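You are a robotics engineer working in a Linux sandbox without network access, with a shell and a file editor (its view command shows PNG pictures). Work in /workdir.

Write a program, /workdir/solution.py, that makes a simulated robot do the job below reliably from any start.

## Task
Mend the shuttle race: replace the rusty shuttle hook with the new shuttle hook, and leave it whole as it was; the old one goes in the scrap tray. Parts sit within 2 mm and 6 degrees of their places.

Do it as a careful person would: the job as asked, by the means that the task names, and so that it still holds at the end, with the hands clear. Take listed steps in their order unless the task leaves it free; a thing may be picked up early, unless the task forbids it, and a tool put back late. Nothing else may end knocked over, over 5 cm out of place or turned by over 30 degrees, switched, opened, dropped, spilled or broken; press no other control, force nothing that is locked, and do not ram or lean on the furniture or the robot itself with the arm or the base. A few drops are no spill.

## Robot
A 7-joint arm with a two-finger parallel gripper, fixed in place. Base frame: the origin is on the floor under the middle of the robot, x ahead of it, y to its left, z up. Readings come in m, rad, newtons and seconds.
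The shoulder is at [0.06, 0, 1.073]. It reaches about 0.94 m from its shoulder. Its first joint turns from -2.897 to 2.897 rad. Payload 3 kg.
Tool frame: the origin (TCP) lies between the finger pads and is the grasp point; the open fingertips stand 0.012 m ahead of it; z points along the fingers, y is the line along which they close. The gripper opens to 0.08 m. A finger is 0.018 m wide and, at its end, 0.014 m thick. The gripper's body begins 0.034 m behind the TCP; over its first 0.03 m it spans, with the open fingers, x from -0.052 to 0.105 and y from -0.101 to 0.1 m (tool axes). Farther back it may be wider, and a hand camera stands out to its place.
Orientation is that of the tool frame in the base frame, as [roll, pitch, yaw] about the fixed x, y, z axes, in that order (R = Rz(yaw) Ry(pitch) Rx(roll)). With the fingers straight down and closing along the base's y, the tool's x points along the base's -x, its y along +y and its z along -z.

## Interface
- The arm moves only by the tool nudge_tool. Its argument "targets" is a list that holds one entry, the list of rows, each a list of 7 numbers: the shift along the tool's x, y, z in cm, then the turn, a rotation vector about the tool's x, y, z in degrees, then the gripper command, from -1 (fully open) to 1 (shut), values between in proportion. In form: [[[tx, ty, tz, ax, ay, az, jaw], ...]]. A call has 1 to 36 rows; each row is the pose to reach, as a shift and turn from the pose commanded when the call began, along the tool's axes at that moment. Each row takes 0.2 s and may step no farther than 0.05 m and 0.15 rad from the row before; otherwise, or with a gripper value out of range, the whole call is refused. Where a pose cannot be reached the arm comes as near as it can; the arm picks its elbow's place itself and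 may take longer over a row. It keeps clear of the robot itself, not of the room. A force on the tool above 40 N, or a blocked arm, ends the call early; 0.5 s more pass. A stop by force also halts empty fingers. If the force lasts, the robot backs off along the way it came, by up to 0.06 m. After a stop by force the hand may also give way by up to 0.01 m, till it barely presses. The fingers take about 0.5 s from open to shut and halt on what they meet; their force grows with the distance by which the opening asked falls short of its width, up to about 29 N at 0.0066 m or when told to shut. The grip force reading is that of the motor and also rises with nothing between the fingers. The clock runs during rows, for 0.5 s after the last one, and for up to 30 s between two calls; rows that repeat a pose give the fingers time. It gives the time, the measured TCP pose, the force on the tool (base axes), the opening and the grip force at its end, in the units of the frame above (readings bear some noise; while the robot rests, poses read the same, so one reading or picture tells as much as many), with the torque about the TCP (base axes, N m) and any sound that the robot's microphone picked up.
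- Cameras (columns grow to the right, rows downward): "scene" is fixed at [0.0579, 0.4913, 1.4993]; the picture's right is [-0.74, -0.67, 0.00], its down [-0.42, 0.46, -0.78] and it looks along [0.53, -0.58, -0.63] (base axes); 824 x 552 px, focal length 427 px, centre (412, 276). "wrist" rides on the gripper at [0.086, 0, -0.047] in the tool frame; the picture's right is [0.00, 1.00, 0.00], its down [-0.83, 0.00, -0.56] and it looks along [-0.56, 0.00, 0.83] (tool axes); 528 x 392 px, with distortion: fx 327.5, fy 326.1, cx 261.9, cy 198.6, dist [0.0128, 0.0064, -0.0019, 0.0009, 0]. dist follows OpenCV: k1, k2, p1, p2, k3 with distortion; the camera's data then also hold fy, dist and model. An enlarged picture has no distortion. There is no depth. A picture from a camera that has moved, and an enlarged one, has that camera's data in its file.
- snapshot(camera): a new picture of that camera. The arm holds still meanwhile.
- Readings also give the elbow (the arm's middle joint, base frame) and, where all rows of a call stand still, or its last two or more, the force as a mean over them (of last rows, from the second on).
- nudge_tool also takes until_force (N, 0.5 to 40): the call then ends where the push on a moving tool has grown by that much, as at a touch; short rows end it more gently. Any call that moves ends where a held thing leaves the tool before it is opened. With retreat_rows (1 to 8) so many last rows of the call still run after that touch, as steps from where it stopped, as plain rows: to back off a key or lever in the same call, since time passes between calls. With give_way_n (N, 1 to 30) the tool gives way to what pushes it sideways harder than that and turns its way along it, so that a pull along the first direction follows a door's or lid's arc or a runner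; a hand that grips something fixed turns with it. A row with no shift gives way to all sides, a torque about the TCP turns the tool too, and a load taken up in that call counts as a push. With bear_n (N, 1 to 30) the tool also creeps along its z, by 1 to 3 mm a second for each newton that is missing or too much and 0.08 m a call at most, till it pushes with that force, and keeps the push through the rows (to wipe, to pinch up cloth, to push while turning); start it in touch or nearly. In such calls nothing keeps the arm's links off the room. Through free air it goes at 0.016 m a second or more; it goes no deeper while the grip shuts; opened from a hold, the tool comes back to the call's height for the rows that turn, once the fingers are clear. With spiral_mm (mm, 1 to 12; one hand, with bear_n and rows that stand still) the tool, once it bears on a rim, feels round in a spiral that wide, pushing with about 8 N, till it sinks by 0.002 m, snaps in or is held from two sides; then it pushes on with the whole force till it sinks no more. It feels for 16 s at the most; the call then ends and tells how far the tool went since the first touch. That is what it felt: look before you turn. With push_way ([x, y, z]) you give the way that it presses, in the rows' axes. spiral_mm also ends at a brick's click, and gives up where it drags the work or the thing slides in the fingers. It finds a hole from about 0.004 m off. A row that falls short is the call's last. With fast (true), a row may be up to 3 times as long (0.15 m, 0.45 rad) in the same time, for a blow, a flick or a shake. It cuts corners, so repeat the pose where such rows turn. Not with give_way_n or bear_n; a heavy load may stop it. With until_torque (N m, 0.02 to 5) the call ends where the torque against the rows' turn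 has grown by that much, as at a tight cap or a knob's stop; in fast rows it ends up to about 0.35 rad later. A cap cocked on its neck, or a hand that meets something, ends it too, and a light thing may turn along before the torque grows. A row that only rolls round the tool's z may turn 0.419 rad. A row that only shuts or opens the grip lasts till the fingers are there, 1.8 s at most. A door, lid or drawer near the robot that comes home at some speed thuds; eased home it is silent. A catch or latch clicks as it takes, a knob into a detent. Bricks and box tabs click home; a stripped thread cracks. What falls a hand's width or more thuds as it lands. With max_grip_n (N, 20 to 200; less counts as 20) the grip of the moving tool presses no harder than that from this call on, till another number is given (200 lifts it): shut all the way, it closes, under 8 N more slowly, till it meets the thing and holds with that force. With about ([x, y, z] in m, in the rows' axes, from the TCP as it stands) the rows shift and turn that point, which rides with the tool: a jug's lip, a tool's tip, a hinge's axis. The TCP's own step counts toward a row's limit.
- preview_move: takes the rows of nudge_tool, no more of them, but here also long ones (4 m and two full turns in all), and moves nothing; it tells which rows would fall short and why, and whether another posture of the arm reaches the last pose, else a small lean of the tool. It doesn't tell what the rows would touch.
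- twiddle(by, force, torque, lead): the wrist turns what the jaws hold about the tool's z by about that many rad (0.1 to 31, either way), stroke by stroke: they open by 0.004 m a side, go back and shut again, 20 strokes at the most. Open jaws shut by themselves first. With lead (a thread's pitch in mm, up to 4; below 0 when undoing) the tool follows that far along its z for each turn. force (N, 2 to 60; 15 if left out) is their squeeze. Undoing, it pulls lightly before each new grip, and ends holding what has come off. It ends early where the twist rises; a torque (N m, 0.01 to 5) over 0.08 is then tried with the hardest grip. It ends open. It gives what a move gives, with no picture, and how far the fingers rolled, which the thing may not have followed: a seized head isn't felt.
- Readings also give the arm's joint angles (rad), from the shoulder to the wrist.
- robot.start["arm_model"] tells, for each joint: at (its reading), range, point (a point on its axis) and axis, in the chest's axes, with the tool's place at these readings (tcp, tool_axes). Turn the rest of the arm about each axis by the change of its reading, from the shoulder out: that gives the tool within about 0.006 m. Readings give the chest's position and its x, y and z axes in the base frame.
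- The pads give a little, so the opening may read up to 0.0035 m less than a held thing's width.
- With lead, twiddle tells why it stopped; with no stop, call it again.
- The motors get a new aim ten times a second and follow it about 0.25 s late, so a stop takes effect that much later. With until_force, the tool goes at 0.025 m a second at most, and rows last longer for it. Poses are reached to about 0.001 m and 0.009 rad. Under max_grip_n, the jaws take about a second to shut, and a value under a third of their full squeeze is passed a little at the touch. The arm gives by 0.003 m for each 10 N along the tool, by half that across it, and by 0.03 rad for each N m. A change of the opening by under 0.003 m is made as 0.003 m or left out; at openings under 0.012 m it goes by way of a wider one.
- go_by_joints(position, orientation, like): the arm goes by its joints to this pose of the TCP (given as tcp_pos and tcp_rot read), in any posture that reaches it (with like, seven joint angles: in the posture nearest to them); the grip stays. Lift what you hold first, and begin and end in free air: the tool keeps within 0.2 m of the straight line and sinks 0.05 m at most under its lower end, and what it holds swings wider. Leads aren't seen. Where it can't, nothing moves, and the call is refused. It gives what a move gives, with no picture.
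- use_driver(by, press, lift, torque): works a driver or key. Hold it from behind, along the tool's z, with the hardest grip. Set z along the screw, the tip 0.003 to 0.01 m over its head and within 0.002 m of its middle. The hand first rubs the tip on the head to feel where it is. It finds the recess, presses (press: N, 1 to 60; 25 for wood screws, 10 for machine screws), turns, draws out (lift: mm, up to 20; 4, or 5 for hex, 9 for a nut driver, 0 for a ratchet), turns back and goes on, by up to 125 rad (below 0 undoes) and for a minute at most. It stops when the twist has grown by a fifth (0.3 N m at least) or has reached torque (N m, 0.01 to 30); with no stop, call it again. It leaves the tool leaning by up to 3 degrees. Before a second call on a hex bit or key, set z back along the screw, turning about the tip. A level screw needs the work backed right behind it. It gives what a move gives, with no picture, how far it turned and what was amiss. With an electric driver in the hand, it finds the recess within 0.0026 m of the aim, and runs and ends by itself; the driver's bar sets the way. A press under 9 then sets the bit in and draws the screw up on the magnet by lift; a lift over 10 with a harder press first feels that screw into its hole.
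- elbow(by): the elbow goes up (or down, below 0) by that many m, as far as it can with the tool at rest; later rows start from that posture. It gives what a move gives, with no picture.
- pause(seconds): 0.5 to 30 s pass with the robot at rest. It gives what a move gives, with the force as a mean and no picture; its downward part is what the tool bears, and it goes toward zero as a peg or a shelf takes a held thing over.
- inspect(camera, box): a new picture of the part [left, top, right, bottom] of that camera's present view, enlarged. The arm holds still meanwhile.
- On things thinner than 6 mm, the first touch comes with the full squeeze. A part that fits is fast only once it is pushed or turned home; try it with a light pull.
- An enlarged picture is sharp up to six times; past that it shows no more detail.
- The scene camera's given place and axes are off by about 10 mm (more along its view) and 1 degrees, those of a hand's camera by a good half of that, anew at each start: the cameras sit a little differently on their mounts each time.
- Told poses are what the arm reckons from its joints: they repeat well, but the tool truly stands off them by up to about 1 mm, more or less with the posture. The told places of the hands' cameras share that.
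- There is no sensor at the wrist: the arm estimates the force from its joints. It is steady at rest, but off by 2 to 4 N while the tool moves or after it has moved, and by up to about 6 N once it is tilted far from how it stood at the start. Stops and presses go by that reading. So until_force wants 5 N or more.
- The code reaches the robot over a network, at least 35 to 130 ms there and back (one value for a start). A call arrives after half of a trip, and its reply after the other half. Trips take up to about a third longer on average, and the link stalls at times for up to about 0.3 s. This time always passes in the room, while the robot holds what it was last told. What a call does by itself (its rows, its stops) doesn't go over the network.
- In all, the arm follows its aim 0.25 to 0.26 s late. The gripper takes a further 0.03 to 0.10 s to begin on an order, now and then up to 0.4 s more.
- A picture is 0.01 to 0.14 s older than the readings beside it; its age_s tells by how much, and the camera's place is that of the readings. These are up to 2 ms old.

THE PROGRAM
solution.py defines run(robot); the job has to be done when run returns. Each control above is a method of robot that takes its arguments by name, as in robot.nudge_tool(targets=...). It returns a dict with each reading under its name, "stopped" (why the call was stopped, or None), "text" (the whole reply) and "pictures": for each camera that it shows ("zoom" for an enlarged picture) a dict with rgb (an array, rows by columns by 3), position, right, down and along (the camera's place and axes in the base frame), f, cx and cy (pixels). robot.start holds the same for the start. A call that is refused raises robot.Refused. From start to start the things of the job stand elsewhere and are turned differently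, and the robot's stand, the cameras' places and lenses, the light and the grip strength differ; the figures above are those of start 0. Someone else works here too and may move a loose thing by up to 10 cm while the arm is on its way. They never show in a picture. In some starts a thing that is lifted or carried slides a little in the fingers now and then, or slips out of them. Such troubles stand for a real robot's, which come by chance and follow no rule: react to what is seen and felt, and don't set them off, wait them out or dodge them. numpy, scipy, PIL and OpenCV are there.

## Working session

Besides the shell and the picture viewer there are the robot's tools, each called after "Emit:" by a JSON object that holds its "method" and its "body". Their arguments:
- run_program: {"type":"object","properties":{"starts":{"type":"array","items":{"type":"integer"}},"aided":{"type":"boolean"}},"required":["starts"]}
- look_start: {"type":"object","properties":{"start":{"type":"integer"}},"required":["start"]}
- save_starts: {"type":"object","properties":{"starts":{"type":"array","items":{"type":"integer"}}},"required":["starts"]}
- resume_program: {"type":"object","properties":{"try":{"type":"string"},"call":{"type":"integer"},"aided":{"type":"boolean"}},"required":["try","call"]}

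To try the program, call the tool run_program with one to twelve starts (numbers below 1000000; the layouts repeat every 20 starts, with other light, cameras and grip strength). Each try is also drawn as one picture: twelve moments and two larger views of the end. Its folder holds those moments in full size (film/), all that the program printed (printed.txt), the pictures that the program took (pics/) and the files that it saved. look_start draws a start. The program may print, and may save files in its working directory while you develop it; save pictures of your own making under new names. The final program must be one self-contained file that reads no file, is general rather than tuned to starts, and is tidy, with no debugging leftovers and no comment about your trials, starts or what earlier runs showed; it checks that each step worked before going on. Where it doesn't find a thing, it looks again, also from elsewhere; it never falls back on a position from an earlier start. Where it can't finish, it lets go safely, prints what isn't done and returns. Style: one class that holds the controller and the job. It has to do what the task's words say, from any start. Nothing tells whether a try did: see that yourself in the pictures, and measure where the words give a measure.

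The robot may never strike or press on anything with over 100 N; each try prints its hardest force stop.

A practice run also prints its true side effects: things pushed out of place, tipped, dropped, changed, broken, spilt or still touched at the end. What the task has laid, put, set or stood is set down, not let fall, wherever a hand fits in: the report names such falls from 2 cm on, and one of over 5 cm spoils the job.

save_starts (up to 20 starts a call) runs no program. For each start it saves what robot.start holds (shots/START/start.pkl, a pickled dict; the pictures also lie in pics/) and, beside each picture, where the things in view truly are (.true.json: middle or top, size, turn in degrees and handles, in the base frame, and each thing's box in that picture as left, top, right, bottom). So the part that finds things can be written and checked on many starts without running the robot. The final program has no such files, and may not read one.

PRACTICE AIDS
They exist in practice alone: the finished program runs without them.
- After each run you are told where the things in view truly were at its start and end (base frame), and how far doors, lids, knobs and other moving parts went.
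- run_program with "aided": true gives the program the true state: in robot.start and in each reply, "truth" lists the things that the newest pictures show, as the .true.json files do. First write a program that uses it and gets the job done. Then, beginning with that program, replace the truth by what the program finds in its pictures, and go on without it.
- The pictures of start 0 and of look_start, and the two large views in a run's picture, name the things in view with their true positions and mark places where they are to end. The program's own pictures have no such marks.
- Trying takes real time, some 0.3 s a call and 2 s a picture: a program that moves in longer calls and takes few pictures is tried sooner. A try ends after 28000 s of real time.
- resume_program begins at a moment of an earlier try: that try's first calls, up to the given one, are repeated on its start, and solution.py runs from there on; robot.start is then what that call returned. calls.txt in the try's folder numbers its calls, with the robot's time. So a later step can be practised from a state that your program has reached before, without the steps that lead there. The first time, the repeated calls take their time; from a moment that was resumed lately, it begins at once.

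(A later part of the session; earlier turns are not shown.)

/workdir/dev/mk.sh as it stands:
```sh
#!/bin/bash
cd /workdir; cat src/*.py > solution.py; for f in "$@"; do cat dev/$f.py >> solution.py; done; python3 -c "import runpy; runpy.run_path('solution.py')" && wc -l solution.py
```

```bash
cd /workdir; cat src/e_arm.py
```

```text
    # Arm

    def read(self, reply):
        """Take in the readings of a reply, and whether a snap fit was heard to take or to part."""
        self.tool = np.eye(4)
        self.tool[:3, :3] = Rotation.from_euler('xyz', reply['tcp_rot']).as_matrix()
        self.tool[:3, 3] = 1000 * np.asarray(reply['tcp_pos']) + self.bias
        self.opening = 1000 * reply['gripper_width']
        self.force, self.elbow = np.asarray(reply['force']), 1000 * np.asarray(reply['elbow'])
        heard = str(reply.get('heard'))
        if 'snap' in heard or 'pop' in heard:
            self.snapped = heard.rfind('snap') > heard.rfind('pop')

    def nudge(self, changes, **limits):
        """Run rows, each a pose in the tool's present axes. Tells whether they ran to their end."""
        rows = [[*(change[:3, 3] / 10).tolist(),
                 *Rotation.from_matrix(change[:3, :3]).as_rotvec(degrees=True).tolist(), self.jaw]
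                for change in changes]
        reply = self.robot.nudge_tool(targets=[rows], **limits)
        self.read(reply)
        if self.held and self.opening < PARTS[self.held].width / 2:
            name, self.held = self.held, None
            self.at[name] = self.tool @ self.grip
            raise RuntimeError(f'the {name} slipped out of the fingers')
        return not reply['stopped']

    def fingers(self, opening, **limits):
        """Open or shut the fingers to an opening."""
        self.jaw = 1 - opening / 40
        if abs(self.opening - opening) > 2:
            self.nudge([np.eye(4)] * 2, **limits)

    @staticmethod
    def bearing(pose):
        return np.degrees(np.arctan2(pose[1, 3] - SHOULDER[1], pose[0, 3] - SHOULDER[0]))

    def stance(self, pose):
        """A tool pose as place, heading and lean; the heading is counted within the last joint's range."""
        lean = np.array([pose[1, 2], -pose[0, 2]])
        lean *= tilt_of(pose) / (norm(lean) + 1e-12)
        heading, bearing = yaw_of(moved(pose, [0, 0, 0, *-lean, 0])), self.bearing(pose)
        return np.array([*pose[:3, 3], bearing + 45 + (heading - bearing - 45) % 360, *lean])

    @staticmethod
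    def pose_of(stance):
        return moved(level(*stance[:4]) @ FINGERS_DOWN, [0, 0, 0, *stance[4:], 0])

    def path(self, start, goal, step):
        a, b = self.stance(start), self.stance(goal)
        count = int(max(norm((b - a)[:3]) / step, norm((b - a)[3:]) / 6)) + 1
        return [self.pose_of(a + (b - a) * (k + 1) / count) for k in range(count)]

    def move(self, goal, step=25.0, feel=False):
        """A straight move; with feel it ends at the first touch. Tells whether it went all the way."""
        path = self.path(self.tool, goal, step)
        limits = {'until_force': 6.0} if feel else {}
        return all(self.nudge([inv(self.tool) @ pose for pose in path[k:k + 24]], **limits)
                   for k in range(0, len(path), 24))

    def rise(self, height, step, **limits):
        """Go straight up, or down, from the pose last commanded."""
        count = int(abs(height) / step) + 1
        return self.nudge([level(*self.tool[2, :3] * height * (k + 1) / count) for k in range(count)], **limits)

    def lower(self, depth, step=1.5):
        """Go straight down till something is touched. Tells whether the whole depth was free."""
        return self.rise(-depth, step, until_force=6.0)

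    @staticmethod
    def at_height(pose, z):
        return level(0, 0, z - pose[2, 3]) @ pose

    def depth(self, pose):
        """How far below its TCP the hand, at a pose, reaches with what it holds."""
        boxes = np.vstack([HAND_BOXES, self.finger_boxes(self.opening), *([box] for box in self.screens())])
        return (boxes * -pose[2, :3]).max(1).sum(1).max()

    def over(self, pose):
        """The pose above a grasp from which it is looked at."""
        return self.at_height(pose, max(pose[2, 3] + 45, self.table + CARRY_HEIGHT + 11 + self.depth(pose)))

    def travel(self, goal):
        """Rise, cross and come down to a goal; the hand turns over the mat's middle where that leaves more room."""
        clear = self.table + CARRY_HEIGHT + max(self.depth(self.tool), self.depth(goal))
        start, end = self.stance(self.tool), self.stance(goal)
        if norm((end - start)[:2]) < 4 and norm((end - start)[3:]) < 8:
            routes = [[end]]
        else:
            low = max(clear, min(start[2], end[2]))
            leave, arrive = start.copy(), end.copy()
            leave[2], arrive[2] = max(start[2], low), max(end[2], low)
            routes = [[leave, arrive, end]]
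            for share in (0.3, 0.6, 1.0):
                for near in (leave, arrive):
                    hub = near[:2] + share * (self.mat[:2, 3] - near[:2])
                    routes.append([leave, [*hub, *leave[2:]], [*hub, *arrive[2:]], arrive, end])
        plans = []
        for route in routes:
            stops = [self.tool] + [self.pose_of(np.array(stance)) for stance in route]
            legs = [(b, min(self.clearance(pose, self.tall, self.opening) for pose in self.path(a, b, 15)))
                    for a, b in zip(stops, stops[1:]) if not np.allclose(a, b, atol=1e-3)]
            plans.append((sum(max(0, 15 - room) ** 2 + 4 for _, room in legs), legs))
        for stop, room in min(plans, key=lambda plan: plan[0])[1]:
            if not self.move(stop, 20 if self.held else 30, feel=room < 12):
                raise RuntimeError('the hand met something on its way')
        if norm((goal - self.tool)[:3, 3]) > 20:
            raise RuntimeError('the arm fell short of its goal')

    def behind_mast(self):
        """Whether the camera mast stands between the forearm and the front of the robot."""
        forearm, mast = self.tool[:2, 3] - self.elbow[:2], MAST - self.elbow[:2]
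        return self.tool[0, 3] < SHOULDER[0] and np.linalg.det([forearm, mast]) < 80 * norm(forearm)

    def pass_mast(self):
        """Bring the arm from behind the robot's camera mast to its front: away from it, over its top and down."""
        for bearing, reach, height, lean, joints in OVER_MAST:
            hand = moved(level(reach, 0, height, 180) @ FINGERS_DOWN, [0, 0, 0, 0, -lean, 0])
            pose = level(*SHOULDER, bearing) @ hand
            try:
                self.read(self.robot.go_by_joints(
                    position=(pose[:3, 3] / 1000).tolist(), like=list(joints),
                    orientation=Rotation.from_matrix(pose[:3, :3]).as_euler('xyz').tolist()))
            except self.robot.Refused:
                continue
        if self.behind_mast() or tilt_of(self.tool) > 5:
            raise RuntimeError('the arm did not get past the mast')

    def look(self, pose=None, half=50.0):
        """A picture from the hand, enlarged to half mm round a pose. It also tells the readings' bias."""
        size = np.array([528, 392])
        box = np.array([0, 0, *size])
        if pose is not None:
            lens = self.robot.start['pictures']['wrist']
            x, y, z = self.to_camera(self, pose)[:3, 3]
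            z = max(z, 30.0)
            extent = np.minimum(size * half * lens['f'] / z / size[1], size / 2)
            centre = np.clip([lens['cx'] + lens['f'] * x / z, lens['cy'] + lens['f'] * y / z], extent, size - extent)
            box = np.rint([*centre - extent, *centre + extent])
        reply = self.robot.inspect(camera='wrist', box=[int(side) for side in box])
        view = self.view_of(reply['pictures']['zoom'], self.opening)
        self.bias += 0.2 * (view.tool - self.tool)[:3, 3]
        self.tool = view.tool
        return view

    # Room and reach

    def reach_margin(self, pose):
        """How far a tool pose lies within the reach of the arm and the range of its last joint."""
        wrist = pose[:3, 3] - 210.4 * pose[:3, 2] - SHOULDER
        along = wrist @ pose[:3, 2]
        stretch = np.hypot(along, norm(wrist - along * pose[:3, 2]) - 88)
        heading = self.stance(pose)[3] - self.bearing(pose)
        return min(719.4 - stretch, heading - 66, 384 - tilt_of(pose) * 0.7 - heading)

    def clearance(self, pose, points, *openings, cap=15.0):
        """The least distance from the hand, at a pose and its openings, to the points; below 0 where they meet."""
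        points = carried(inv(pose), points)
        points = points[(abs(points[:, :2]) < 105 + cap).all(1) & (points[:, 2] < 12 + cap)]
        if not len(points):
            return cap
        boxes = np.vstack([HAND_BOXES, *map(self.finger_boxes, openings)])
        outside = np.maximum(boxes[:, None, 0] - points, points - boxes[:, None, 1])
        return min(cap, (norm(np.maximum(outside, 0), axis=-1) + np.minimum(outside.max(-1), 0)).min())

    def obstacles(self, name, on_race=False):
        """Points on all that stands about, but for the named part and, for work on the race, what is seated."""
        plate = np.array([(x, y, PLATE_TOP) for x in np.linspace(-55, 55, 12) for y in np.linspace(-42.5, 42.5, 10)])
        points = [self.tall] + [carried(self.at['block'], piece) for piece in (plate, PLATE, POSTS, BLOCK[::3])]
        if not on_race:
            points.append(carried(self.at['block'], arc(25.5, 41, pitch=5)))
        for other, pose in self.at.items():
            if other not in (name, 'block') and not (on_race and other in self.seated):
                points.append(carried(pose, THINGS[other].outline[::2]))
        return np.vstack(points)

    def seat(self, name):
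        return self.at['block'] @ level(0, 0, PARTS[name].seat)

    def fitness(self, pose, name, points):
        """How well the hand fits at a pose: 0 with room all round, below -10 where it touches or can't reach."""
        return (self.clearance(pose, points, PARTS[name].width, PARTS[name].gape, cap=10) - 10
                + 5 * min(self.reach_margin(pose) - 3, self.reach_margin(self.over(pose)) - 1, 0))

    def fits_race(self, name, grip):
        """Whether a part that is held so can be set into the race, and let go of there."""
        tool, part = self.seat(name) @ inv(grip), PARTS[name]
        return (tilt_of(tool) < 5 and self.fitness(tool, name, self.obstacles(name, True)) > -20
                and self.clearance(tool, carried(self.at['block'], POSTS), part.width, part.gape) > 1.5)

    @staticmethod
    def grip_on(part, heading, lean):
        """The tool's pose on a part, with the fingers leaning about their closing line and ending above its foot."""
        return level(0, 0, part.grip + abs(lean) / 14, heading) @ moved(FINGERS_DOWN, [0, 0, 0, 0, -lean, 0])

    def plan_grasp(self, name, place):
        """The tool pose that best takes a part and, if it is bound for the race, also sets it in."""
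        part, pose = PARTS[name], self.at[name]
        here, there = self.obstacles(name, self.above_race(name)), self.obstacles(name, True)
        turns = {*part.turns, *(range(-180, 180, 6) if part.round else ())}
        options = []
        for turn, lean in product(sorted(turns), range(-45, 46, 15) if tilt_of(pose) > TIPPED else [0]):
            grip = self.grip_on(part, turn - 90, lean)
            tool = pose @ grip
            if tool[2, 2] > -np.cos(np.radians(STEEPEST_GRASP)):
                continue
            fit = self.fitness(tool, name, here)
            merit = fit + 2 * min(fit + 9, 0) - abs(self.stance(tool)[3] - self.stance(self.tool)[3]) / 150
            merit -= 0 if turn in part.turns else 8
            merit -= sum(2 for failed in self.failed_turns if abs(wrap(turn - failed)) < 15)
            if tilt_of(pose) > TIPPED:
                merit -= tilt_of(tool) / 8 + abs(lean) / 12 + 5 * max(self.table + self.depth(tool) - tool[2, 3], 0)
            elif place == 'race' and not part.rolls or name in self.seated:
                merit += max(self.fitness(self.seat(name) @ grip, name, there), -12) / 1.5 - abs(turn) / 50
                merit -= 0 if self.fits_race(name, inv(grip)) else 5
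            options.append((merit, turn, tool))
        if not options:
            raise RuntimeError(f'the {name} leans too far to be taken')
        if max(self.reach_margin(option[2]) for option in options) < 2:
            return self.plan_stretch(name, here)
        _, self.turn, tool = max(options, key=lambda option: option[0])
        return tool

    def plan_stretch(self, name, points):
        """A grasp with the fingers leaning outward, for a part beyond the upright hand's reach."""
        part, pose = PARTS[name], self.at[name]
        points = np.vstack([points[norm(points[:, :2] - pose[:2, 3], axis=1) < 190],
                            carried(pose, part.outline[part.outline[:, 2] > 8])])
        bearing, options = self.bearing(pose), []
        for lean, side, short in product(range(6, 53, 2), range(-40, 11, 2), (0, 3)):
            tool = level(*pose[:3, 3], bearing + side) @ level(-short, 0, -0.5) @ self.grip_on(part, 0, lean)
            if self.reach_margin(tool) > 2:
                room = self.clearance(tool, points, part.gape, cap=6)
                options.append((room - lean / 8 - short / 3 - abs(side) / 20, tool))
        if not options:
            raise RuntimeError(f'the {name} lies out of reach')
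        return max(options, key=lambda option: option[0])[1]

    def gap_round(self, pose):
        """How near the block, at a pose, comes to the other things."""
        points = np.vstack([self.tall] + [carried(self.at[name], THINGS[name].outline)
                                          for name in self.at if name not in ('block', *self.seated)])
        return (abs(carried(inv(pose), points)[:, :2]) - PLATE_HALF).max(1).min()

    def block_may_go(self, pose):
        """Whether the block can be shifted to a pose: the race is open, and the place is free and within reach."""
        tool = level(*pose[:2, 3], self.table + PARTS['race ring'].rim, self.bearing(pose) + 180) @ FINGERS_DOWN
        return 'race ring' not in self.seated and self.gap_round(pose) > 3 and self.reach_margin(tool) > 3

    def plan_way_out(self, name, grasp):
        """Where to shift the block if it hems in the grasp of a part on the mat, else None."""
        def room(pose):
            return self.clearance(grasp, carried(pose, BLOCK), PARTS[name].gape, cap=8)

        block = self.at['block']
        if room(block) > 1 or self.place_of(name) != 'mat':
            return None
        poses = [level(*polar(shift, angle, 0)) @ block for shift in (8, 16, 24) for angle in range(0, 360, 20)]
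        return max((pose for pose in poses if room(pose) > 3 and self.block_may_go(pose)),
                   key=lambda pose: room(pose) + min(self.gap_round(pose), 9) - norm(pose - block) / 4, default=None)

    def plan_parking(self, name, free):
        """A pose on free mat for the held part, near the race and turned much as it will be set in."""
        part, points = PARTS[name], self.obstacles(name)
        middle = len(free) // 2

        def cells(places):
            column, row = np.clip(np.rint(carried(inv(self.mat), places)[..., :2] / 2).astype(int) + middle,
                                  0, 2 * middle).T
            return row.T, column.T

        for other, pose in self.at.items():
            if other != name:
                shape = np.column_stack(cells(carried(pose, THINGS[other].outline))[::-1])
                cv2.fillConvexPoly(free, cv2.convexHull(shape.astype('i4')), 0)
        room = 2 * cv2.distanceTransform(free, cv2.DIST_L2, 5)
        rows, columns = np.nonzero(room[::4, ::4] > 14)
        spots = carried(self.mat, np.column_stack([8 * columns - 2 * middle, 8 * rows - 2 * middle, 0 * rows]))
        spots[:, 2] = self.table
        cost = norm(spots[:, :2] - self.at['block'][:2, 3], axis=1) / 40
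        cost += np.maximum(norm(spots - SHOULDER, axis=1) - 830, 0) / 2
        if 'new hook' in self.at and 'new hook' not in (name, *self.seated):
            cost += np.maximum(120 - norm(spots - self.at['new hook'][:3, 3], axis=1), 0) / 15
        options = []
        for turn in range(-180, 180, 15):
            turned = level(0, 0, 0, yaw_of(self.at['block']) + turn)
            margin = room[cells(spots[:, None] + carried(turned, part.outline[::3]))].min(1)
            merit = np.minimum(margin, 16) - 16 - cost - abs(turn) / 25
            options += [(merit[k], level(*spots[k]) @ turned) for k in np.nonzero(margin > 5)[0]]
        best, choice = -np.inf, None
        for merit, pose in sorted(options, key=lambda option: -option[0]):
            if merit <= best:
                break
            fit = min(self.fitness(pose @ hand, name, points) for hand in (inv(self.grip), *part.rolls))
            if fit > -9 and merit + fit > best:
                best, choice = merit + fit, pose
        if choice is None:
            raise RuntimeError(f'there is no room on the mat for the {name}')
        return choice
```

```bash
cd /workdir; cat src/f_find.py
```

```text
    # Finding things

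    def facing(self, view, name, pose):
        """The cosine of the angle between a part's axis and the line of sight."""
        eye = inv(self.to_camera(view, pose))[:3, 3]
        return eye @ AXES.get(name, (0, 0, 1)) / norm(eye)

    def colour_fit(self, view, name, pose):
        """How well a thing at this pose has its colour: a blue ring, a red tray, a brown or a bright hook.

        A loose bobbin that is seen from nearby and from the side should show some of its green thread.
        """
        patch = THINGS[name].patch
        if patch is None:
            return 1.0
        to_camera = self.to_camera(view, pose)
        pixels = self.pixels(view, to_camera, patch[self.unhidden(view, pose, patch)])
        if not len(pixels):
            return 1.0
        colours = self.sample(view, pixels[None])[0] + 5
        if 'bobbin' in name:
            far = name == 'bobbin' and to_camera[2, 3] > 260
            hidden = far or name in self.seated or self.facing(view, name, pose) > 0.95
            return 1.0 if hidden or np.mean(colours[:, 1] > 1.35 * colours[:, ::2].max(1)) > 0.06 else 0.7
        red, green, blue = colour = np.median(colours, axis=0)
        if 'hook' in name:
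            return self.is_rusty(colour) if 'rusty' in name else red < 1.25 * green
        return red > 1.4 * green if name == 'tray' else blue > 1.25 * red

    def with_foot(self, view, name, pose):
        """A part's outline together with the stretch of its lower edge that faces the camera."""
        foot = PARTS[name].foot
        eye = (inv(self.to_camera(view, pose))[:3, 3] - foot[:, :3])[:, :2]
        facing = (eye * foot[:, :2]).sum(1) > 0.4 * norm(eye, axis=1) * norm(foot[:, :2], axis=1)
        return np.vstack([PARTS[name].outline, foot[facing]])

    def block_outline(self, view, pose):
        """The block's edges but for those behind the race; with the bare race's lip, or with a ring that is fast."""
        sight = inv(self.to_camera(view, pose))[:3, 3] - BLOCK[:, :3]
        passing = BLOCK[:, :2] + sight[:, :2] * np.maximum(42 - BLOCK[:, 2:3], 0) / sight[:, 2:]
        pieces = [BLOCK[norm(passing, axis=1) > 29]]
        if 'race ring' not in self.seated:
            pieces.append(CUP)
        elif self.held or 'bobbin' in self.seated:
            pieces.append(RING + [0, 0, PARTS['race ring'].seat, 0, 0, 0])
        return np.vstack(pieces)

    def fit_thing(self, view, name, start, reaches, tipped=False):
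        """A thing's pose fitted from a start, and its share of matched edge; only a tipped one may rise or lean."""
        outline = THINGS[name].outline
        if name == 'block':
            outline = self.block_outline(view, start)
        elif name in PARTS and (tipped or start[2, 3] < self.table + PLATE_TOP + 2):
            outline = self.with_foot(view, name, start)
        spread = [3, 3, *((5, 6, 6) if tipped else (0.2, 0.05, 0.05)), 0.01 if THINGS[name].round else 5]
        pose, match = self.refine(view, outline, start, spread, reaches, self.screens())
        if tipped:
            lowest = carried(pose, np.vstack([outline, PARTS[name].foot]))[:, 2].min() - self.table
            facing = self.facing(view, name, pose)
            match *= -5 < lowest < HIGHEST_REST and pose[2, 2] > 0.3 and facing > 0.25
            match *= min(1.0, 0.5 + facing) * min(1.0, self.unhidden(view, pose, outline).mean() / 0.8)
        return pose, match * self.colour_fit(view, name, pose)

    def spot(self, view, name, about, radius, swing=180):
        """The best pose of a thing in the plane of about, within radius and swing of it; and its match."""
        thing = THINGS[name]
        step = 170 / norm(thing.outline[:, :2], axis=1).max() * (0.5 if radius < 40 else 1)
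        count = 0 if thing.round else int(swing / step)
        turns = [level(0, 0, 0, step * k) for k in range(-count, count + 1)]
        reaches = (1.5, 0.8, 0.5, 0.3, 0.3) if radius < 40 else (3, 2, 1, 0.5)
        return self.best_fit(lambda start: self.fit_thing(view, name, start, reaches, tilt_of(about) > TIPPED),
                             [about, *self.scan(view, thing.outline, about, radius, turns)])

    def spot_tipped(self, view, name, about, radius):
        """The best pose of a part that may lean on something, within radius of about; and its match."""
        part, marked = PARTS[name], view
        if 'ring' in name:
            blue = np.clip(view.image[..., 2:] - 1.15 * view.image[..., :2].max(-1, keepdims=True), 0, 12)
            marked = SimpleNamespace(**dict(vars(view), image=np.repeat(2 * blue, 3, -1)))
        yaws = [yaw_of(about)] if part.round else range(0, 360, 10)
        turns = [moved(level(0, 0, 0, yaw), [0, 0, 0, *tip, 0])
                 for tip in product(part.tilts, part.tilts) if norm(tip) < max(part.tilts) + 9 for yaw in yaws]
        ground = level(*about[:2, 3], self.table)
        turns = [turn for turn in turns if self.facing(view, name, ground @ turn) > 0.3]
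        starts = [pose for height in (4, 16, 28, 40) for pose in self.scan(
            marked, part.outline, ground @ level(0, 0, height), radius, turns, cell=0.7)]

        def best(starts):
            return self.best_fit(lambda start: self.fit_thing(view, name, start, (3, 2, 1.5, 1, 0.6, 0.4), True),
                                 starts, np.diag([4, 4, 9, 10, 10, 0])[:5], rounds=3)

        first = best(starts)
        return max(first, best([self.look_alike(view, first[0], np.median(part.outline[:, 2]))]),
                   key=lambda fit: fit[1])

    def spot_fallen(self, view, name, about, radius):
        """Fits of a part that may lean on something or lie upside down: each a pose, its match and the part's shape."""
        shapes = [name] if name in self.seated else faces(name)
        return [*((*self.spot_tipped(view, face, about, radius), face) for face in shapes if PARTS[face].tilts),
                *((*self.spot(view, face, self.upright(about, 0), radius), face) for face in shapes[1:])]

    def look_alike(self, view, pose, height):
        """The pose, tipped the other way from the line of sight, in which a flat face at a height looks the same."""
        face = pose @ level(0, 0, height)
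        sight = inv(self.to_camera(view, face))[:3, 3]
        flip = np.eye(4)
        flip[:3, :3] = (np.eye(3) - 2 * np.outer(sight, sight) / (sight @ sight)) * [1, 1, -1]
        return face @ flip @ level(0, 0, -height)

    def screens(self):
        """The box, in tool axes, that the held part hides."""
        if not self.held:
            return []
        part = PARTS[self.held]
        points = carried(self.grip, np.vstack([part.outline, part.foot]))
        return [(points.min(0), points.max(0))]

    def lying(self, name):
        """The name of a part's shape as it was last seen to lie."""
        return next(face for face in faces(name) if face in self.at)

    def note(self, name, pose):
        """Note a thing's pose, and by its name which way up it lies."""
        self.at = {**{other: self.at[other] for other in self.at if other not in faces(name)}, name: pose}

    def set_block(self, pose):
        """Note a new pose of the block; the seated parts go with it."""
        for name in self.seated:
            self.at[name] = pose @ inv(self.at['block']) @ self.at[name]
        self.at['block'] = pose

    def upright(self, pose, height):
        return level(*pose[:2, 3], self.table + height, yaw_of(pose))

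    def measure_block(self, view):
        pose, match = self.spot(view, 'block', self.upright(self.at['block'], 0), 20, 15)
        if match < 0.45:
            raise RuntimeError('the race block is not where it was')
        self.set_block(pose)

    def above_race(self, name):
        offset = (inv(self.at['block']) @ self.at[name])[:3, 3]
        return norm(offset[:2]) < 15 and offset[2] > PLATE_TOP and tilt_of(self.at[name]) < TIPPED

    def lies_clear(self, name):
        """Whether no other loose part lies on a part, under it or against it."""
        edges = {other: carried(self.at[other], PARTS[other].outline)[:, :2] for other in PARTS if other in self.at}
        return all(norm(edges[name][:, None] - edges[other], axis=-1).min() > 3
                   for other in edges if other not in (name, *self.seated))

    def place_of(self, name):
        """Where a part was last seen to rest: 'race', 'tray' or 'mat', else None."""
        pose = self.at[name]
        offset = inv(self.at['block'] @ level(0, 0, PARTS[name].seat)) @ pose
        square = not PARTS[name].rolls and (PARTS[name].round or abs(yaw_of(offset)) < 3.5)
        if norm(offset[:2, 3]) < 1.5 and abs(offset[2, 3]) < 1.9 and tilt_of(offset) < 2.5 and square:
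            return 'race'
        if (abs((inv(self.at['tray']) @ pose)[:3, 3]) < (32, 27, 12)).all():
            return 'tray'
        flat = abs(pose[2, 3] - self.table) < 2.5 and tilt_of(pose) < TIPPED
        return 'mat' if flat and self.lies_clear(name) else None

    def shows_scrap(self, view):
        """Whether a view shows the rusty hook inside the scrap tray, however it lies there."""
        image, shown, points = self.flat(view, self.at['tray'] @ level(0, 0, 12), 40, 1)
        rust = self.is_rusty(image + 5) & shown & (abs(points[..., :2]) < (37, 32)).all(-1)
        return cv2.morphologyEx(rust.astype('u1'), cv2.MORPH_OPEN, np.ones((3, 3), 'u1')).sum() > 650

    def measure(self, name):
        """Look at a part from where the hand is and bring its pose up to date; gives the name of its shape."""
        on_race = self.above_race(name)
        view = self.look(self.at['block'] @ level(0, 0, 38) if on_race else self.at[name], 42 if on_race else 45)
        if on_race:
            self.measure_block(view)
        pose, match = self.spot(view, name, self.at[name], 20)
        fits = [(pose, match, name)]
        if match < 0.62 or tilt_of(pose) > TIPPED or PARTS[name].rolls:
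            fits += self.spot_fallen(view, name, self.at[name], 20)
        sure = [fit for fit in fits if fit[1] > (0.65 if tilt_of(fit[0]) > TIPPED else 0.5)]
        if not sure:
            raise RuntimeError(f'the {name} is not where it was')
        pose, _, face = max(sure, key=lambda fit: fit[1] + 0.05 * (fit is fits[0]))
        self.note(face, pose)
        self.lost = None
        return face

    def measure_hold(self, view, lifted=True):
        """Bring the held part's pose in the hand up to date, as it may slide or tip. Tells whether it was made out."""
        part = PARTS[self.held]
        outline = self.with_foot(view, self.held, view.tool @ self.grip) if lifted else part.outline
        turn = 0.01 if part.round else 2

        def fit(slide, tip, spread):
            start = view.tool @ moved(np.eye(4), [0, 0, slide, 0, tip, 0]) @ self.grip
            pose, match = self.refine(view, outline, start, spread, axes=view.tool)
            return pose, match - 0.01 * abs(slide) - 0.003 * abs(tip)

        pose, match = max((fit(slide, 0, [0.3, 0.4, 0.6, 0.03, 0.7 if lifted else 0.1, turn])
                           for slide in (0, -1, 1, -2, 2)), key=lambda result: result[1])
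        if lifted and match < 0.55:
            pose, match = max([(pose, match + 0.05)] + [
                fit(slide, tip, [0.7, 0.5, 1.5, 0.3, 4, 2 * turn])
                for slide in (-2, 0, 2, 4, 6) for tip in (-12, -5, 0, 5, 12)], key=lambda result: result[1])
        if match > 0.35:
            self.grip = inv(view.tool) @ pose
        return match > 0.35

    # Getting to know the bench

    def mat_in(self, picture):
        """The middle of the green mat in a picture from any camera, or None."""
        axis = np.arange(-1000, 1000, 4.0)
        grid = np.stack([*np.meshgrid(axis, axis), np.full((len(axis), len(axis)), self.table)], -1)
        view = self.view_of(picture)
        to_camera = inv(view.tool @ MOUNT)
        pixels = self.pixels(view, to_camera, grid)
        green = self.is_green(self.sample(view, pixels)) & self.inside(view, pixels)
        green &= norm(grid - SHOULDER, axis=-1) > 350
        green = cv2.morphologyEx(green.astype('u1'), cv2.MORPH_OPEN, np.ones((4, 4), 'u1'))
        count, labels, stats, _ = cv2.connectedComponentsWithStats(green)
        if count < 2 or stats[1:, 4].max() * 16 < 15000:
            return None
        return cv2.minAreaRect(grid[labels == 1 + stats[1:, 4].argmax()][:, :2].astype('f4'))[0]

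    def overlook(self, middle, ahead, aside=0.0):
        """A tool pose high on the near side of a point, with the camera looking outward over it."""
        above = level(*middle, self.table + 312, self.bearing(level(*middle, 0)))
        ahead = min(ahead, 730 - norm(np.subtract(middle, SHOULDER[:2])))
        return above @ level(ahead, aside, 0, 180) @ FINGERS_DOWN

    def find_mat(self):
        """Find the mat in the scene picture, or else by sweeping the hand's camera round."""
        if not self.move(self.at_height(self.tool, max(self.tool[2, 3], self.table + 312))):
            raise RuntimeError('the hand met something on its way')
        middle, bearing = self.mat_in(self.robot.start['pictures']['scene']), self.bearing(self.tool)
        for turn in (0, 35, 70, 105, -35, -70):
            if middle is None:
                self.move(self.overlook(SHOULDER[:2] + polar(650, bearing + turn, 0)[:2], -200))
                middle = (self.mat_in(self.robot.snapshot(camera='scene')['pictures']['scene'])
                          or self.mat_in(self.robot.inspect(camera='wrist', box=[0, 0, 528, 392])['pictures']['zoom']))
        if middle is None:
            raise RuntimeError('the mat was not found')
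        self.mat = level(*middle, self.table)

    def overview(self):
        """A wide view of the mat, each time from another place."""
        self.travel(self.overlook(self.mat[:2, 3], *next(self.viewpoints)))
        return self.look()

    def side_view(self, pose, side):
        """A near view round a pose, with the camera to one side of it; 180 is the side of the shoulder."""
        bearing, reach = self.bearing(pose), min(norm(pose[:2, 3] - SHOULDER[:2]), 780)
        self.travel(level(*SHOULDER[:2], self.table + 120, bearing) @ level(reach, 0, 0, side) @ FINGERS_DOWN)
        return self.look(self.upright(pose, 20), 80)

    def find_fingers(self):
        """Place the camera on the hand by the look of the finger pads; gives the view that was used."""
        self.fingers(13)
        view = self.look(self.tool @ level(9, 0, 3), 26)
        outline, options = self.pad_outline(view.opening), []
        strips = [mirrored(line((view.opening / 2 + y, 5, 0), (view.opening / 2 + y, 8, 0))) for y in (6, 11.5)]
        for depth in range(-15, 16, 5):
            for pose in self.scan(view, outline, view.tool @ PAD_FACE @ level(0, 0, depth), 30, count=2):
                start = self.to_camera(view, pose)
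                shift, (match,) = self.align(lambda d: [(view, moved(start, [*d, 0, 0, 0]), outline)],
                                             [5, 5, 5], (1.5, 1, 0.6, 0.4, 0.3))
                face = moved(start, [*shift, 0, 0, 0])
                pad, steel = (self.sample(view, self.pixels(view, face, strip)[None]).mean(-1) for strip in strips)
                options.append((match * (steel > 1.5 * (pad + 5)).all(), face))
        match, face = max(options, key=lambda option: option[0])
        if match < 0.25:
            raise RuntimeError('the finger pads were not made out')
        self.lens = face @ inv(PAD_FACE)
        self.fingers(80)
        return view

    def calibrate(self, pad_views, race_views, reaches):
        """Fit the camera's mount and focal length, and the block's pose, to views of the pads and the whole race.

        Each view of the race starts from its own best fit; the shifts between the views are then fitted away.
        """
        lens, block = self.lens, self.at['block']
        race = np.vstack([BLOCK] + [PARTS[name].outline + [0, 0, PARTS[name].seat, 0, 0, 0]
                                    for name in ('race ring', 'bobbin case')])
        shown = [race[self.unhidden(view, block, race)] for view in race_views]
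        shifts = []
        for view in race_views:
            own, _ = self.best_fit(lambda start: self.refine(view, race, start, [3, 3, 1, 0.02, 0.02, 0.02]),
                                   [self.spot(view, 'block', block, 10, 0)[0]])
            shifts += list((own - block)[:3, 3])

        def changed(d):
            return (np.diag([1 + d[6] / 100, 1 + d[6] / 100, 1, 1]) @ moved(np.eye(4), d[:6]) @ lens,
                    moved(block, [*d[7:10], 0, 0, d[10]]))

        def sights(d):
            new_lens, new_block = changed(d)
            return ([(view, new_lens @ PAD_FACE, self.pad_outline(view.opening + d[11] * (view.opening < 70)))
                     for view in pad_views]
                    + [(view, new_lens @ inv(view.tool) @ level(*shift) @ new_block, outline)
                       for view, outline, shift in zip(race_views, shown, d[12:].reshape(-1, 3))])

        spread = [3, 3, 3, 1, 1, 1, 0.1, 5, 5, 5, 2, 0.3] + [0.2] * len(shifts)
        change, matches = self.align(sights, spread, reaches, np.array([0] * 12 + shifts))
        if min(matches[len(pad_views):]) < 0.4 or abs(change[12:]).max() > 1.5:
            raise RuntimeError('the views of the race do not agree')
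        self.lens, block = changed(change)
        self.set_block(block)
        self.table = block[2, 3]

    def find_race(self, view):
        """Find the whole race: the ring gives its place and the horn of the case its turn."""
        options = []
        for rise in (0, -15, 15):
            ring, ring_match = self.spot(view, 'race ring', self.upright(self.mat, 34 + rise), 220)
            case, _ = self.spot(view, 'bobbin case', ring @ level(0, 0, 4), 10)
            block, match = self.spot(view, 'block', case @ level(0, 0, -38), 10, 8)
            options.append(((match + ring_match) / 2 - abs(rise) / 300, block))
        match, block = max(options, key=lambda option: option[0])
        if match < 0.4:
            raise RuntimeError('the race was not found')
        self.at = {'block': block, **{name: block @ level(0, 0, PARTS[name].seat) for name in self.seated}}

    def map_mat(self, views):
        """Chart the mat, and the tall things round it."""
        green, self.mat = 0, self.upright(self.mat, 0)
        for view in views:
            image, shown, _ = self.flat(view, self.mat, 260, 2)
            green = green | (self.is_green(image) & shown)
        green = cv2.morphologyEx(green.astype('u1'), cv2.MORPH_OPEN, np.ones((5, 5), 'u1'))
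        _, labels, stats, _ = cv2.connectedComponentsWithStats(green)
        sizes = stats[:, 4] * (np.arange(len(stats)) > 0)
        outline = cv2.convexHull(np.argwhere((sizes > sizes.max() / 5)[labels])[:, ::-1].astype('i4'))
        self.free = cv2.fillConvexPoly(np.zeros_like(green), outline, 1)
        tall = self.tall_things(views, self.table)
        cells = (carried(inv(self.mat), tall)[:, :2] + 260) / 2
        self.tall = tall[[cv2.pointPolygonTest(outline, cell.tolist(), False) < 0 for cell in cells]]

    def over_support(self, pose):
        return any((abs((inv(self.at[name]) @ pose)[:2, 3]) < THINGS[name].outline[:, :2].max(0)).all()
                   for name in ('tray', 'block'))

    def search(self, view, name):
        """The best pose in a wide view for a thing on the mat, in the tray or on the block, and its match."""
        yaw = yaw_of(self.at.get(name, self.mat))
        options = [self.spot(view, name, level(*self.mat[:2, 3], self.table, yaw), 240,
                             {'block': 85, 'tray': 90}.get(name, 180))]
        if name in PARTS:
            options = [] if self.over_support(options[0][0]) else options
            for support, height, radius in (('tray', TRAY_FLOOR, 40), ('block', PLATE_TOP, 55),
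                                            ('block', PARTS[name].seat, 10), ('block', PARTS[name].rim, 15)):
                options.append(self.spot(view, name, level(*self.at[support][:2, 3], self.table + height, yaw), radius))
        return max(options, key=lambda fit: fit[1])

    def find_loose(self, views, name, patience=len(VIEWPOINTS)):
        """Search the views for a thing, and add views till it is found.

        Once the patience, a count of views, has run out, a part is also looked for as it may lie after a fall.
        """
        def merit(fit):
            astray = norm((fit[0] - self.lost)[:2, 3]) - 130 if name in PARTS and self.lost is not None else 0
            return fit[1] - max(astray, 0) / 500

        fits = []
        for index in range(len(VIEWPOINTS)):
            if index == len(views):
                views.append(self.overview())
            fallen = index >= patience
            fits += [(*self.search(views[index], face), face) for face in (faces(name) if fallen else [name])]
            if fallen:
                near = self.side_view(self.lost, 90 + 90 * (index % 4))
                fits += [(pose, match - 0.05 * (tilt_of(pose) > 1), face)
                         for pose, match, face in self.spot_fallen(near, name, self.lost, 70)]
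            pose, _, face = best = max(fits, key=merit)
            if index and merit(best) > (0.5 if name == 'block' else 0.62):
                return self.set_block(pose) if name == 'block' else self.note(face, pose)
        raise RuntimeError(f'the {name} was not found')

    def survey(self):
        """Find the bench and the things on it, and calibrate the hand's camera."""
        self.lens, self.table = inv(MOUNT), BENCH_HEIGHT
        if self.behind_mast() or tilt_of(self.tool) > 5:
            self.pass_mast()
        self.find_mat()
        self.travel(self.overlook(self.mat[:2, 3], *VIEWPOINTS[0]))
        narrow = self.find_fingers()
        views = [self.overview() for _ in range(5)]
        self.find_race(views[0])
        self.calibrate([narrow, views[0]], views[:4], (3, 2, 1.5, 1, 0.6, 0.4, 0.3))
        self.map_mat(views)
        above = self.over(self.plan_grasp('bobbin case', 'mat'))
        inward = np.array(polar(1, self.bearing(above) + 180, 0))
        close = []
        for shift in (90 * inward + [0, 0, 110], 45 * inward, 22 * above[:3, 0] - [0, 0, 22], np.zeros(3)):
            self.travel(level(*shift) @ above)
            close.append(self.look(self.at['block'] @ level(0, 0, 38), 48))
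        fits = [self.spot(close[-1], 'block', self.upright(self.at['block'], rise), 20, 15) for rise in range(-8, 9, 2)]
        self.set_block(max(fits, key=lambda fit: fit[1])[0])
        self.calibrate([narrow, views[0]], close, (0.6, 0.4, 0.3, 0.3))
        for name in ('tray', 'new hook'):
            self.find_loose(views, name)
```

```bash
cd /workdir; mkdir -p dev/src_085; cp src/* dev/src_085/; dev/mk.sh tail; cat dev/tail.py; cat dev/stress.py; cat dev/sum.py
```

```text
1500 solution.py


import pickle, traceback, time as _time
np.set_printoptions(precision=2, suppress=True, linewidth=200)
def _xyz(T): return '[%.1f %.1f %.1f y%.1f t%.1f]' % (*T[:3, 3], yaw_of(T), tilt_of(T))
TRUE = {'new hook': 'new shuttle hook', 'rusty hook': 'rusty shuttle hook', 'block': 'race block', 'tray': 'scrap tray', 'bobbin': 'green bobbin'}
class Spy:
    def __init__(s, robot):
        s.r = robot; s.start = robot.start; s.Refused = robot.Refused; s.n = 0; s.truth = {}; s.last = robot.start; s.f = open('log.txt', 'w'); s.t = 0
    def log(s, *a): print('%3d %5.1f' % (s.n, s.t), *a, file=s.f, flush=True)
    def __getattr__(s, k):
        fn = getattr(s.r, k)
        def call(**kw):
            s.n += 1; r = fn(**kw); s.last = r; s.t = r.get('time', s.t)
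            t = r.get('truth')
            if t:
                if isinstance(t, dict): t = t.get('things') or sum([(v['things'] if isinstance(v, dict) else v) for v in t.values()], [])
                s.truth = {x['name']: x for x in t}
            if k == 'nudge_tool':
                rows = kw['targets'][0]
                s.log('   nudge', len(rows), np.array(rows[-1]) * [10, 10, 10, 1, 1, 1, 1], 'feel' if 'until_force' in kw else 'SPIRAL' if 'spiral_mm' in kw else '', '->', 1000 * np.array(r['tcp_pos']), 'F', r['force'], 'w', round(1000 * r['gripper_width'], 1), (r['stopped'] or '')[:70], r.get('heard') or '')
            return r
        return call
class Dev(ShuttleRace):
    def __init__(s, robot):
        s.meta = []; ShuttleRace.__init__(s, robot); s.log = robot.log
    def look(s, pose=None, half=50.0):
        v = ShuttleRace.look(s, pose, half); v.n = s.robot.n; v.truth = s.robot.truth
        v.rec = dict(n=v.n, opening=v.opening, truth=v.truth, lens=s.lens, table=s.table, held=s.held, grip=s.grip, at=dict(s.at), seated=list(s.seated), fits=[]); s.meta.append(v.rec)
        s.log('  look', _xyz(s.tool)); return v
    def true(s, v, name):
        name = name.removeprefix('upturned '); t = v.truth.get(TRUE.get(name, name))
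        if not t: return ''
        c = 1000 * np.array(t['centre']); T = level(c[0], c[1], 1000 * t['foot_top_z'][0], t['yaw']) @ level(0, -4.2 if 'hook' in name else -12.3 if 'case' in name else 0, 0)
        return 'TRUE ' + _xyz(T)[:-5] + 't%s]' % t['tilt']
    def spot(s, v, name, about, radius, swing=180):
        p, m = ShuttleRace.spot(s, v, name, about, radius, swing); v.rec['fits'].append((name, p, m))
        rel = 'rel ' + _xyz(inv(s.at['block']) @ p) if 'block' in s.at and norm((p - s.at['block'])[:2, 3]) < 20 else ''
        s.log(' spot', v.n, name, radius, _xyz(p), 'm %.2f' % m, rel, s.true(v, name)); return p, m
    def spot_tipped(s, v, name, about, radius):
        p, m = ShuttleRace.spot_tipped(s, v, name, about, radius); v.rec['fits'].append((name, p, m))
        s.log(' tipped', v.n, name, radius, _xyz(p), 'm %.2f' % m, s.true(v, name)); return p, m
    def refine(s, *a, **k):
        r = ShuttleRace.refine(s, *a, **k); s.recent = getattr(s, 'recent', [])[-40:] + [r]; return r
    def measure_hold(s, v, lifted=True):
        g = s.grip; s.recent = []
        try: return ShuttleRace.measure_hold(s, v, lifted)
        finally:
            m = max([r[1] for r in s.recent] or [0]); wide = len(s.recent) > 5; v.rec['fits'].append((s.held, v.tool @ s.grip, m))
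            s.log(' hold', v.n, 'WIDE %.2f' % max(r[1] for r in s.recent[:5]) if wide else '', s.held, 'grip', s.grip[:3, 3], 'change', (s.grip - g)[:3, 3], Rotation.from_matrix(s.grip[:3, :3] @ g[:3, :3].T).as_rotvec(degrees=True), 'm %.2f' % m, _xyz(v.tool @ s.grip), s.true(v, s.held))
    def calibrate(s, a, b, c):
        ShuttleRace.calibrate(s, a, b, c); k = norm(s.lens[0, :3]); c = inv(np.diag([1 / k, 1 / k, 1, 1]) @ s.lens)
        s.log(' CAL', (c - MOUNT)[:3, 3], Rotation.from_matrix(MOUNT[:3, :3].T @ c[:3, :3]).as_rotvec(degrees=True), 'f %.2f' % (100 * k - 100), _xyz(s.at['block']), s.true(b[-1], 'block'))
    def lower(s, depth, step=1.5):
        r = ShuttleRace.lower(s, depth, step)
        if s.held: s.log(' lower', s.held, r, 'rel', _xyz(inv(s.seat(s.held)) @ s.tool @ s.grip))
        return r
    def pick(s, name, grasp):
        s.log('PICK', name, _xyz(grasp), 'turn %.0f' % wrap(yaw_of(grasp) - yaw_of(s.at[name]) + 90), 'room %.1f reach %.1f' % (s.clearance(grasp, s.obstacles(name, s.above_race(name)), PARTS[name].gape), s.reach_margin(grasp)))
        return ShuttleRace.pick(s, name, grasp)
    def set_down(s, pose, *a):
        t = pose @ inv(s.grip); s.log('SET', s.held, _xyz(pose), 'room %.1f reach %.1f' % (s.clearance(t, s.obstacles(s.held), PARTS[s.held].gape), s.reach_margin(t)))
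        return ShuttleRace.set_down(s, pose, *a)
    def shift_block(s, pose):
        s.log('SLIDE', _xyz(s.at['block']), '->', _xyz(pose)); return ShuttleRace.shift_block(s, pose)
    def turn_over(s):
        s.log('TURN', s.held); ShuttleRace.turn_over(s)
    def recover(s, name):
        s.log('RECOVER', name); return ShuttleRace.recover(s, name)
    def bring(s, name, place):
        s.log('BRING', name, place); ShuttleRace.bring(s, name, place)
        pickle.dump({k: getattr(s, k) for k in ('lens', 'table', 'at', 'seated', 'mat', 'free', 'tall', 'bias')}, open('state%d.pkl' % s.robot.n, 'wb'))
_print = print
def run(robot):
    spy = Spy(robot); s = Dev(spy); t0 = _time.time()
    def say(*a, **k):
        if 'file' in k: return _print(*a, **k)
        spy.log('PRINT', *a); _print(*a)
    globals()['print'] = say
    try: s.mend()
    except Exception: spy.log(traceback.format_exc()); _print(traceback.format_exc()[-600:])
    pickle.dump(dict(meta=s.meta, mat=s.mat, free=s.free, tall=s.tall, lens=s.lens, table=s.table), open('meta.pkl', 'wb'))
    _print('calls', spy.n, 'pics', len(s.meta), 'robot s', round(spy.t), 'real s', round(_time.time() - t0))

import random
class Stress(Dev):
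    def bring(s, name, place):
        s.due = random.random() < 0.6; Dev.bring(s, name, place)
    def hover(s, pose):
        if s.due:
            s.due = False; name = s.held
            goal = s.at_height(pose, s.table + CARRY_HEIGHT) @ inv(s.grip)
            a, b = s.stance(s.tool), s.stance(goal); share = random.random()
            s.travel(s.pose_of(a + share * (b - a)))
            s.held = None; s.at[name] = s.tool @ s.grip; s.jaw = 1 - (PARTS[name].width + 8) / 40
            s.nudge([np.eye(4)] * 5)
            s.fingers(80); v = s.look(); s.log('PRINT DROP', name, '%.2f' % share, 'rel', _xyz(inv(s.at['block']) @ s.at[name]), s.true(v, name))
            raise RuntimeError('dropped')
        return Dev.hover(s, pose)
def run(robot):
    spy = Spy(robot); s = Stress(spy); t0 = _time.time()
    def say(*a, **k):
        if 'file' in k: return _print(*a, **k)
        spy.log('PRINT', *a)
        if 'Setback' not in a[0]: _print(*a)
    globals()['print'] = say
    try: s.mend()
    except Exception: spy.log(traceback.format_exc()); _print(traceback.format_exc()[-600:])
    pickle.dump(dict(meta=s.meta, mat=s.mat, free=s.free, tall=s.tall, lens=s.lens, table=s.table), open('meta.pkl', 'wb'))
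import sys,glob,re
for run in sorted(sum([glob.glob('/workdir/runs/'+a) for a in sys.argv[1:]],[])):
    out=[]; 
    for l in open(run+'/log.txt'):
        n=l.split()[0]
        if 'BRING' in l: out.append('\n  '+n+' '+l.split('BRING')[1].strip().replace('bobbin case','case').replace('race ring','ring')+':')
        elif 'PICK' in l: out.append('P'+re.search(r'turn (-?\d+)',l).group(1))
        elif ' SET ' in l: out.append('S')
        elif 'WIDE' in l: out.append('W%s(%s)'%(n,re.search(r'change \[(.*?)\]',l).group(1).replace('  ',' ').strip()))
        elif ' lower ' in l:
            v=[float(x) for x in re.search(r'rel \[(\S+) (\S+) (\S+)',l).groups()]
            if abs(v[0])+abs(v[1])<15: out.append('L(%.1f,%.1f,%.1f)'%tuple(v))
        elif 'PRINT' in l and 'new hook is in' not in l: out.append('!'+n+l.split('PRINT')[1].strip().replace('Setback:',''))
        elif 'nudge' in l:
            for w in ('SPIRAL','pop','snap','thud','click','held thing','above 40','blocked'):
                if w in l: out.append(w+('' if w in('pop','snap') else '@'+n))
    print(run.split('/')[-1],' '.join(out))
```

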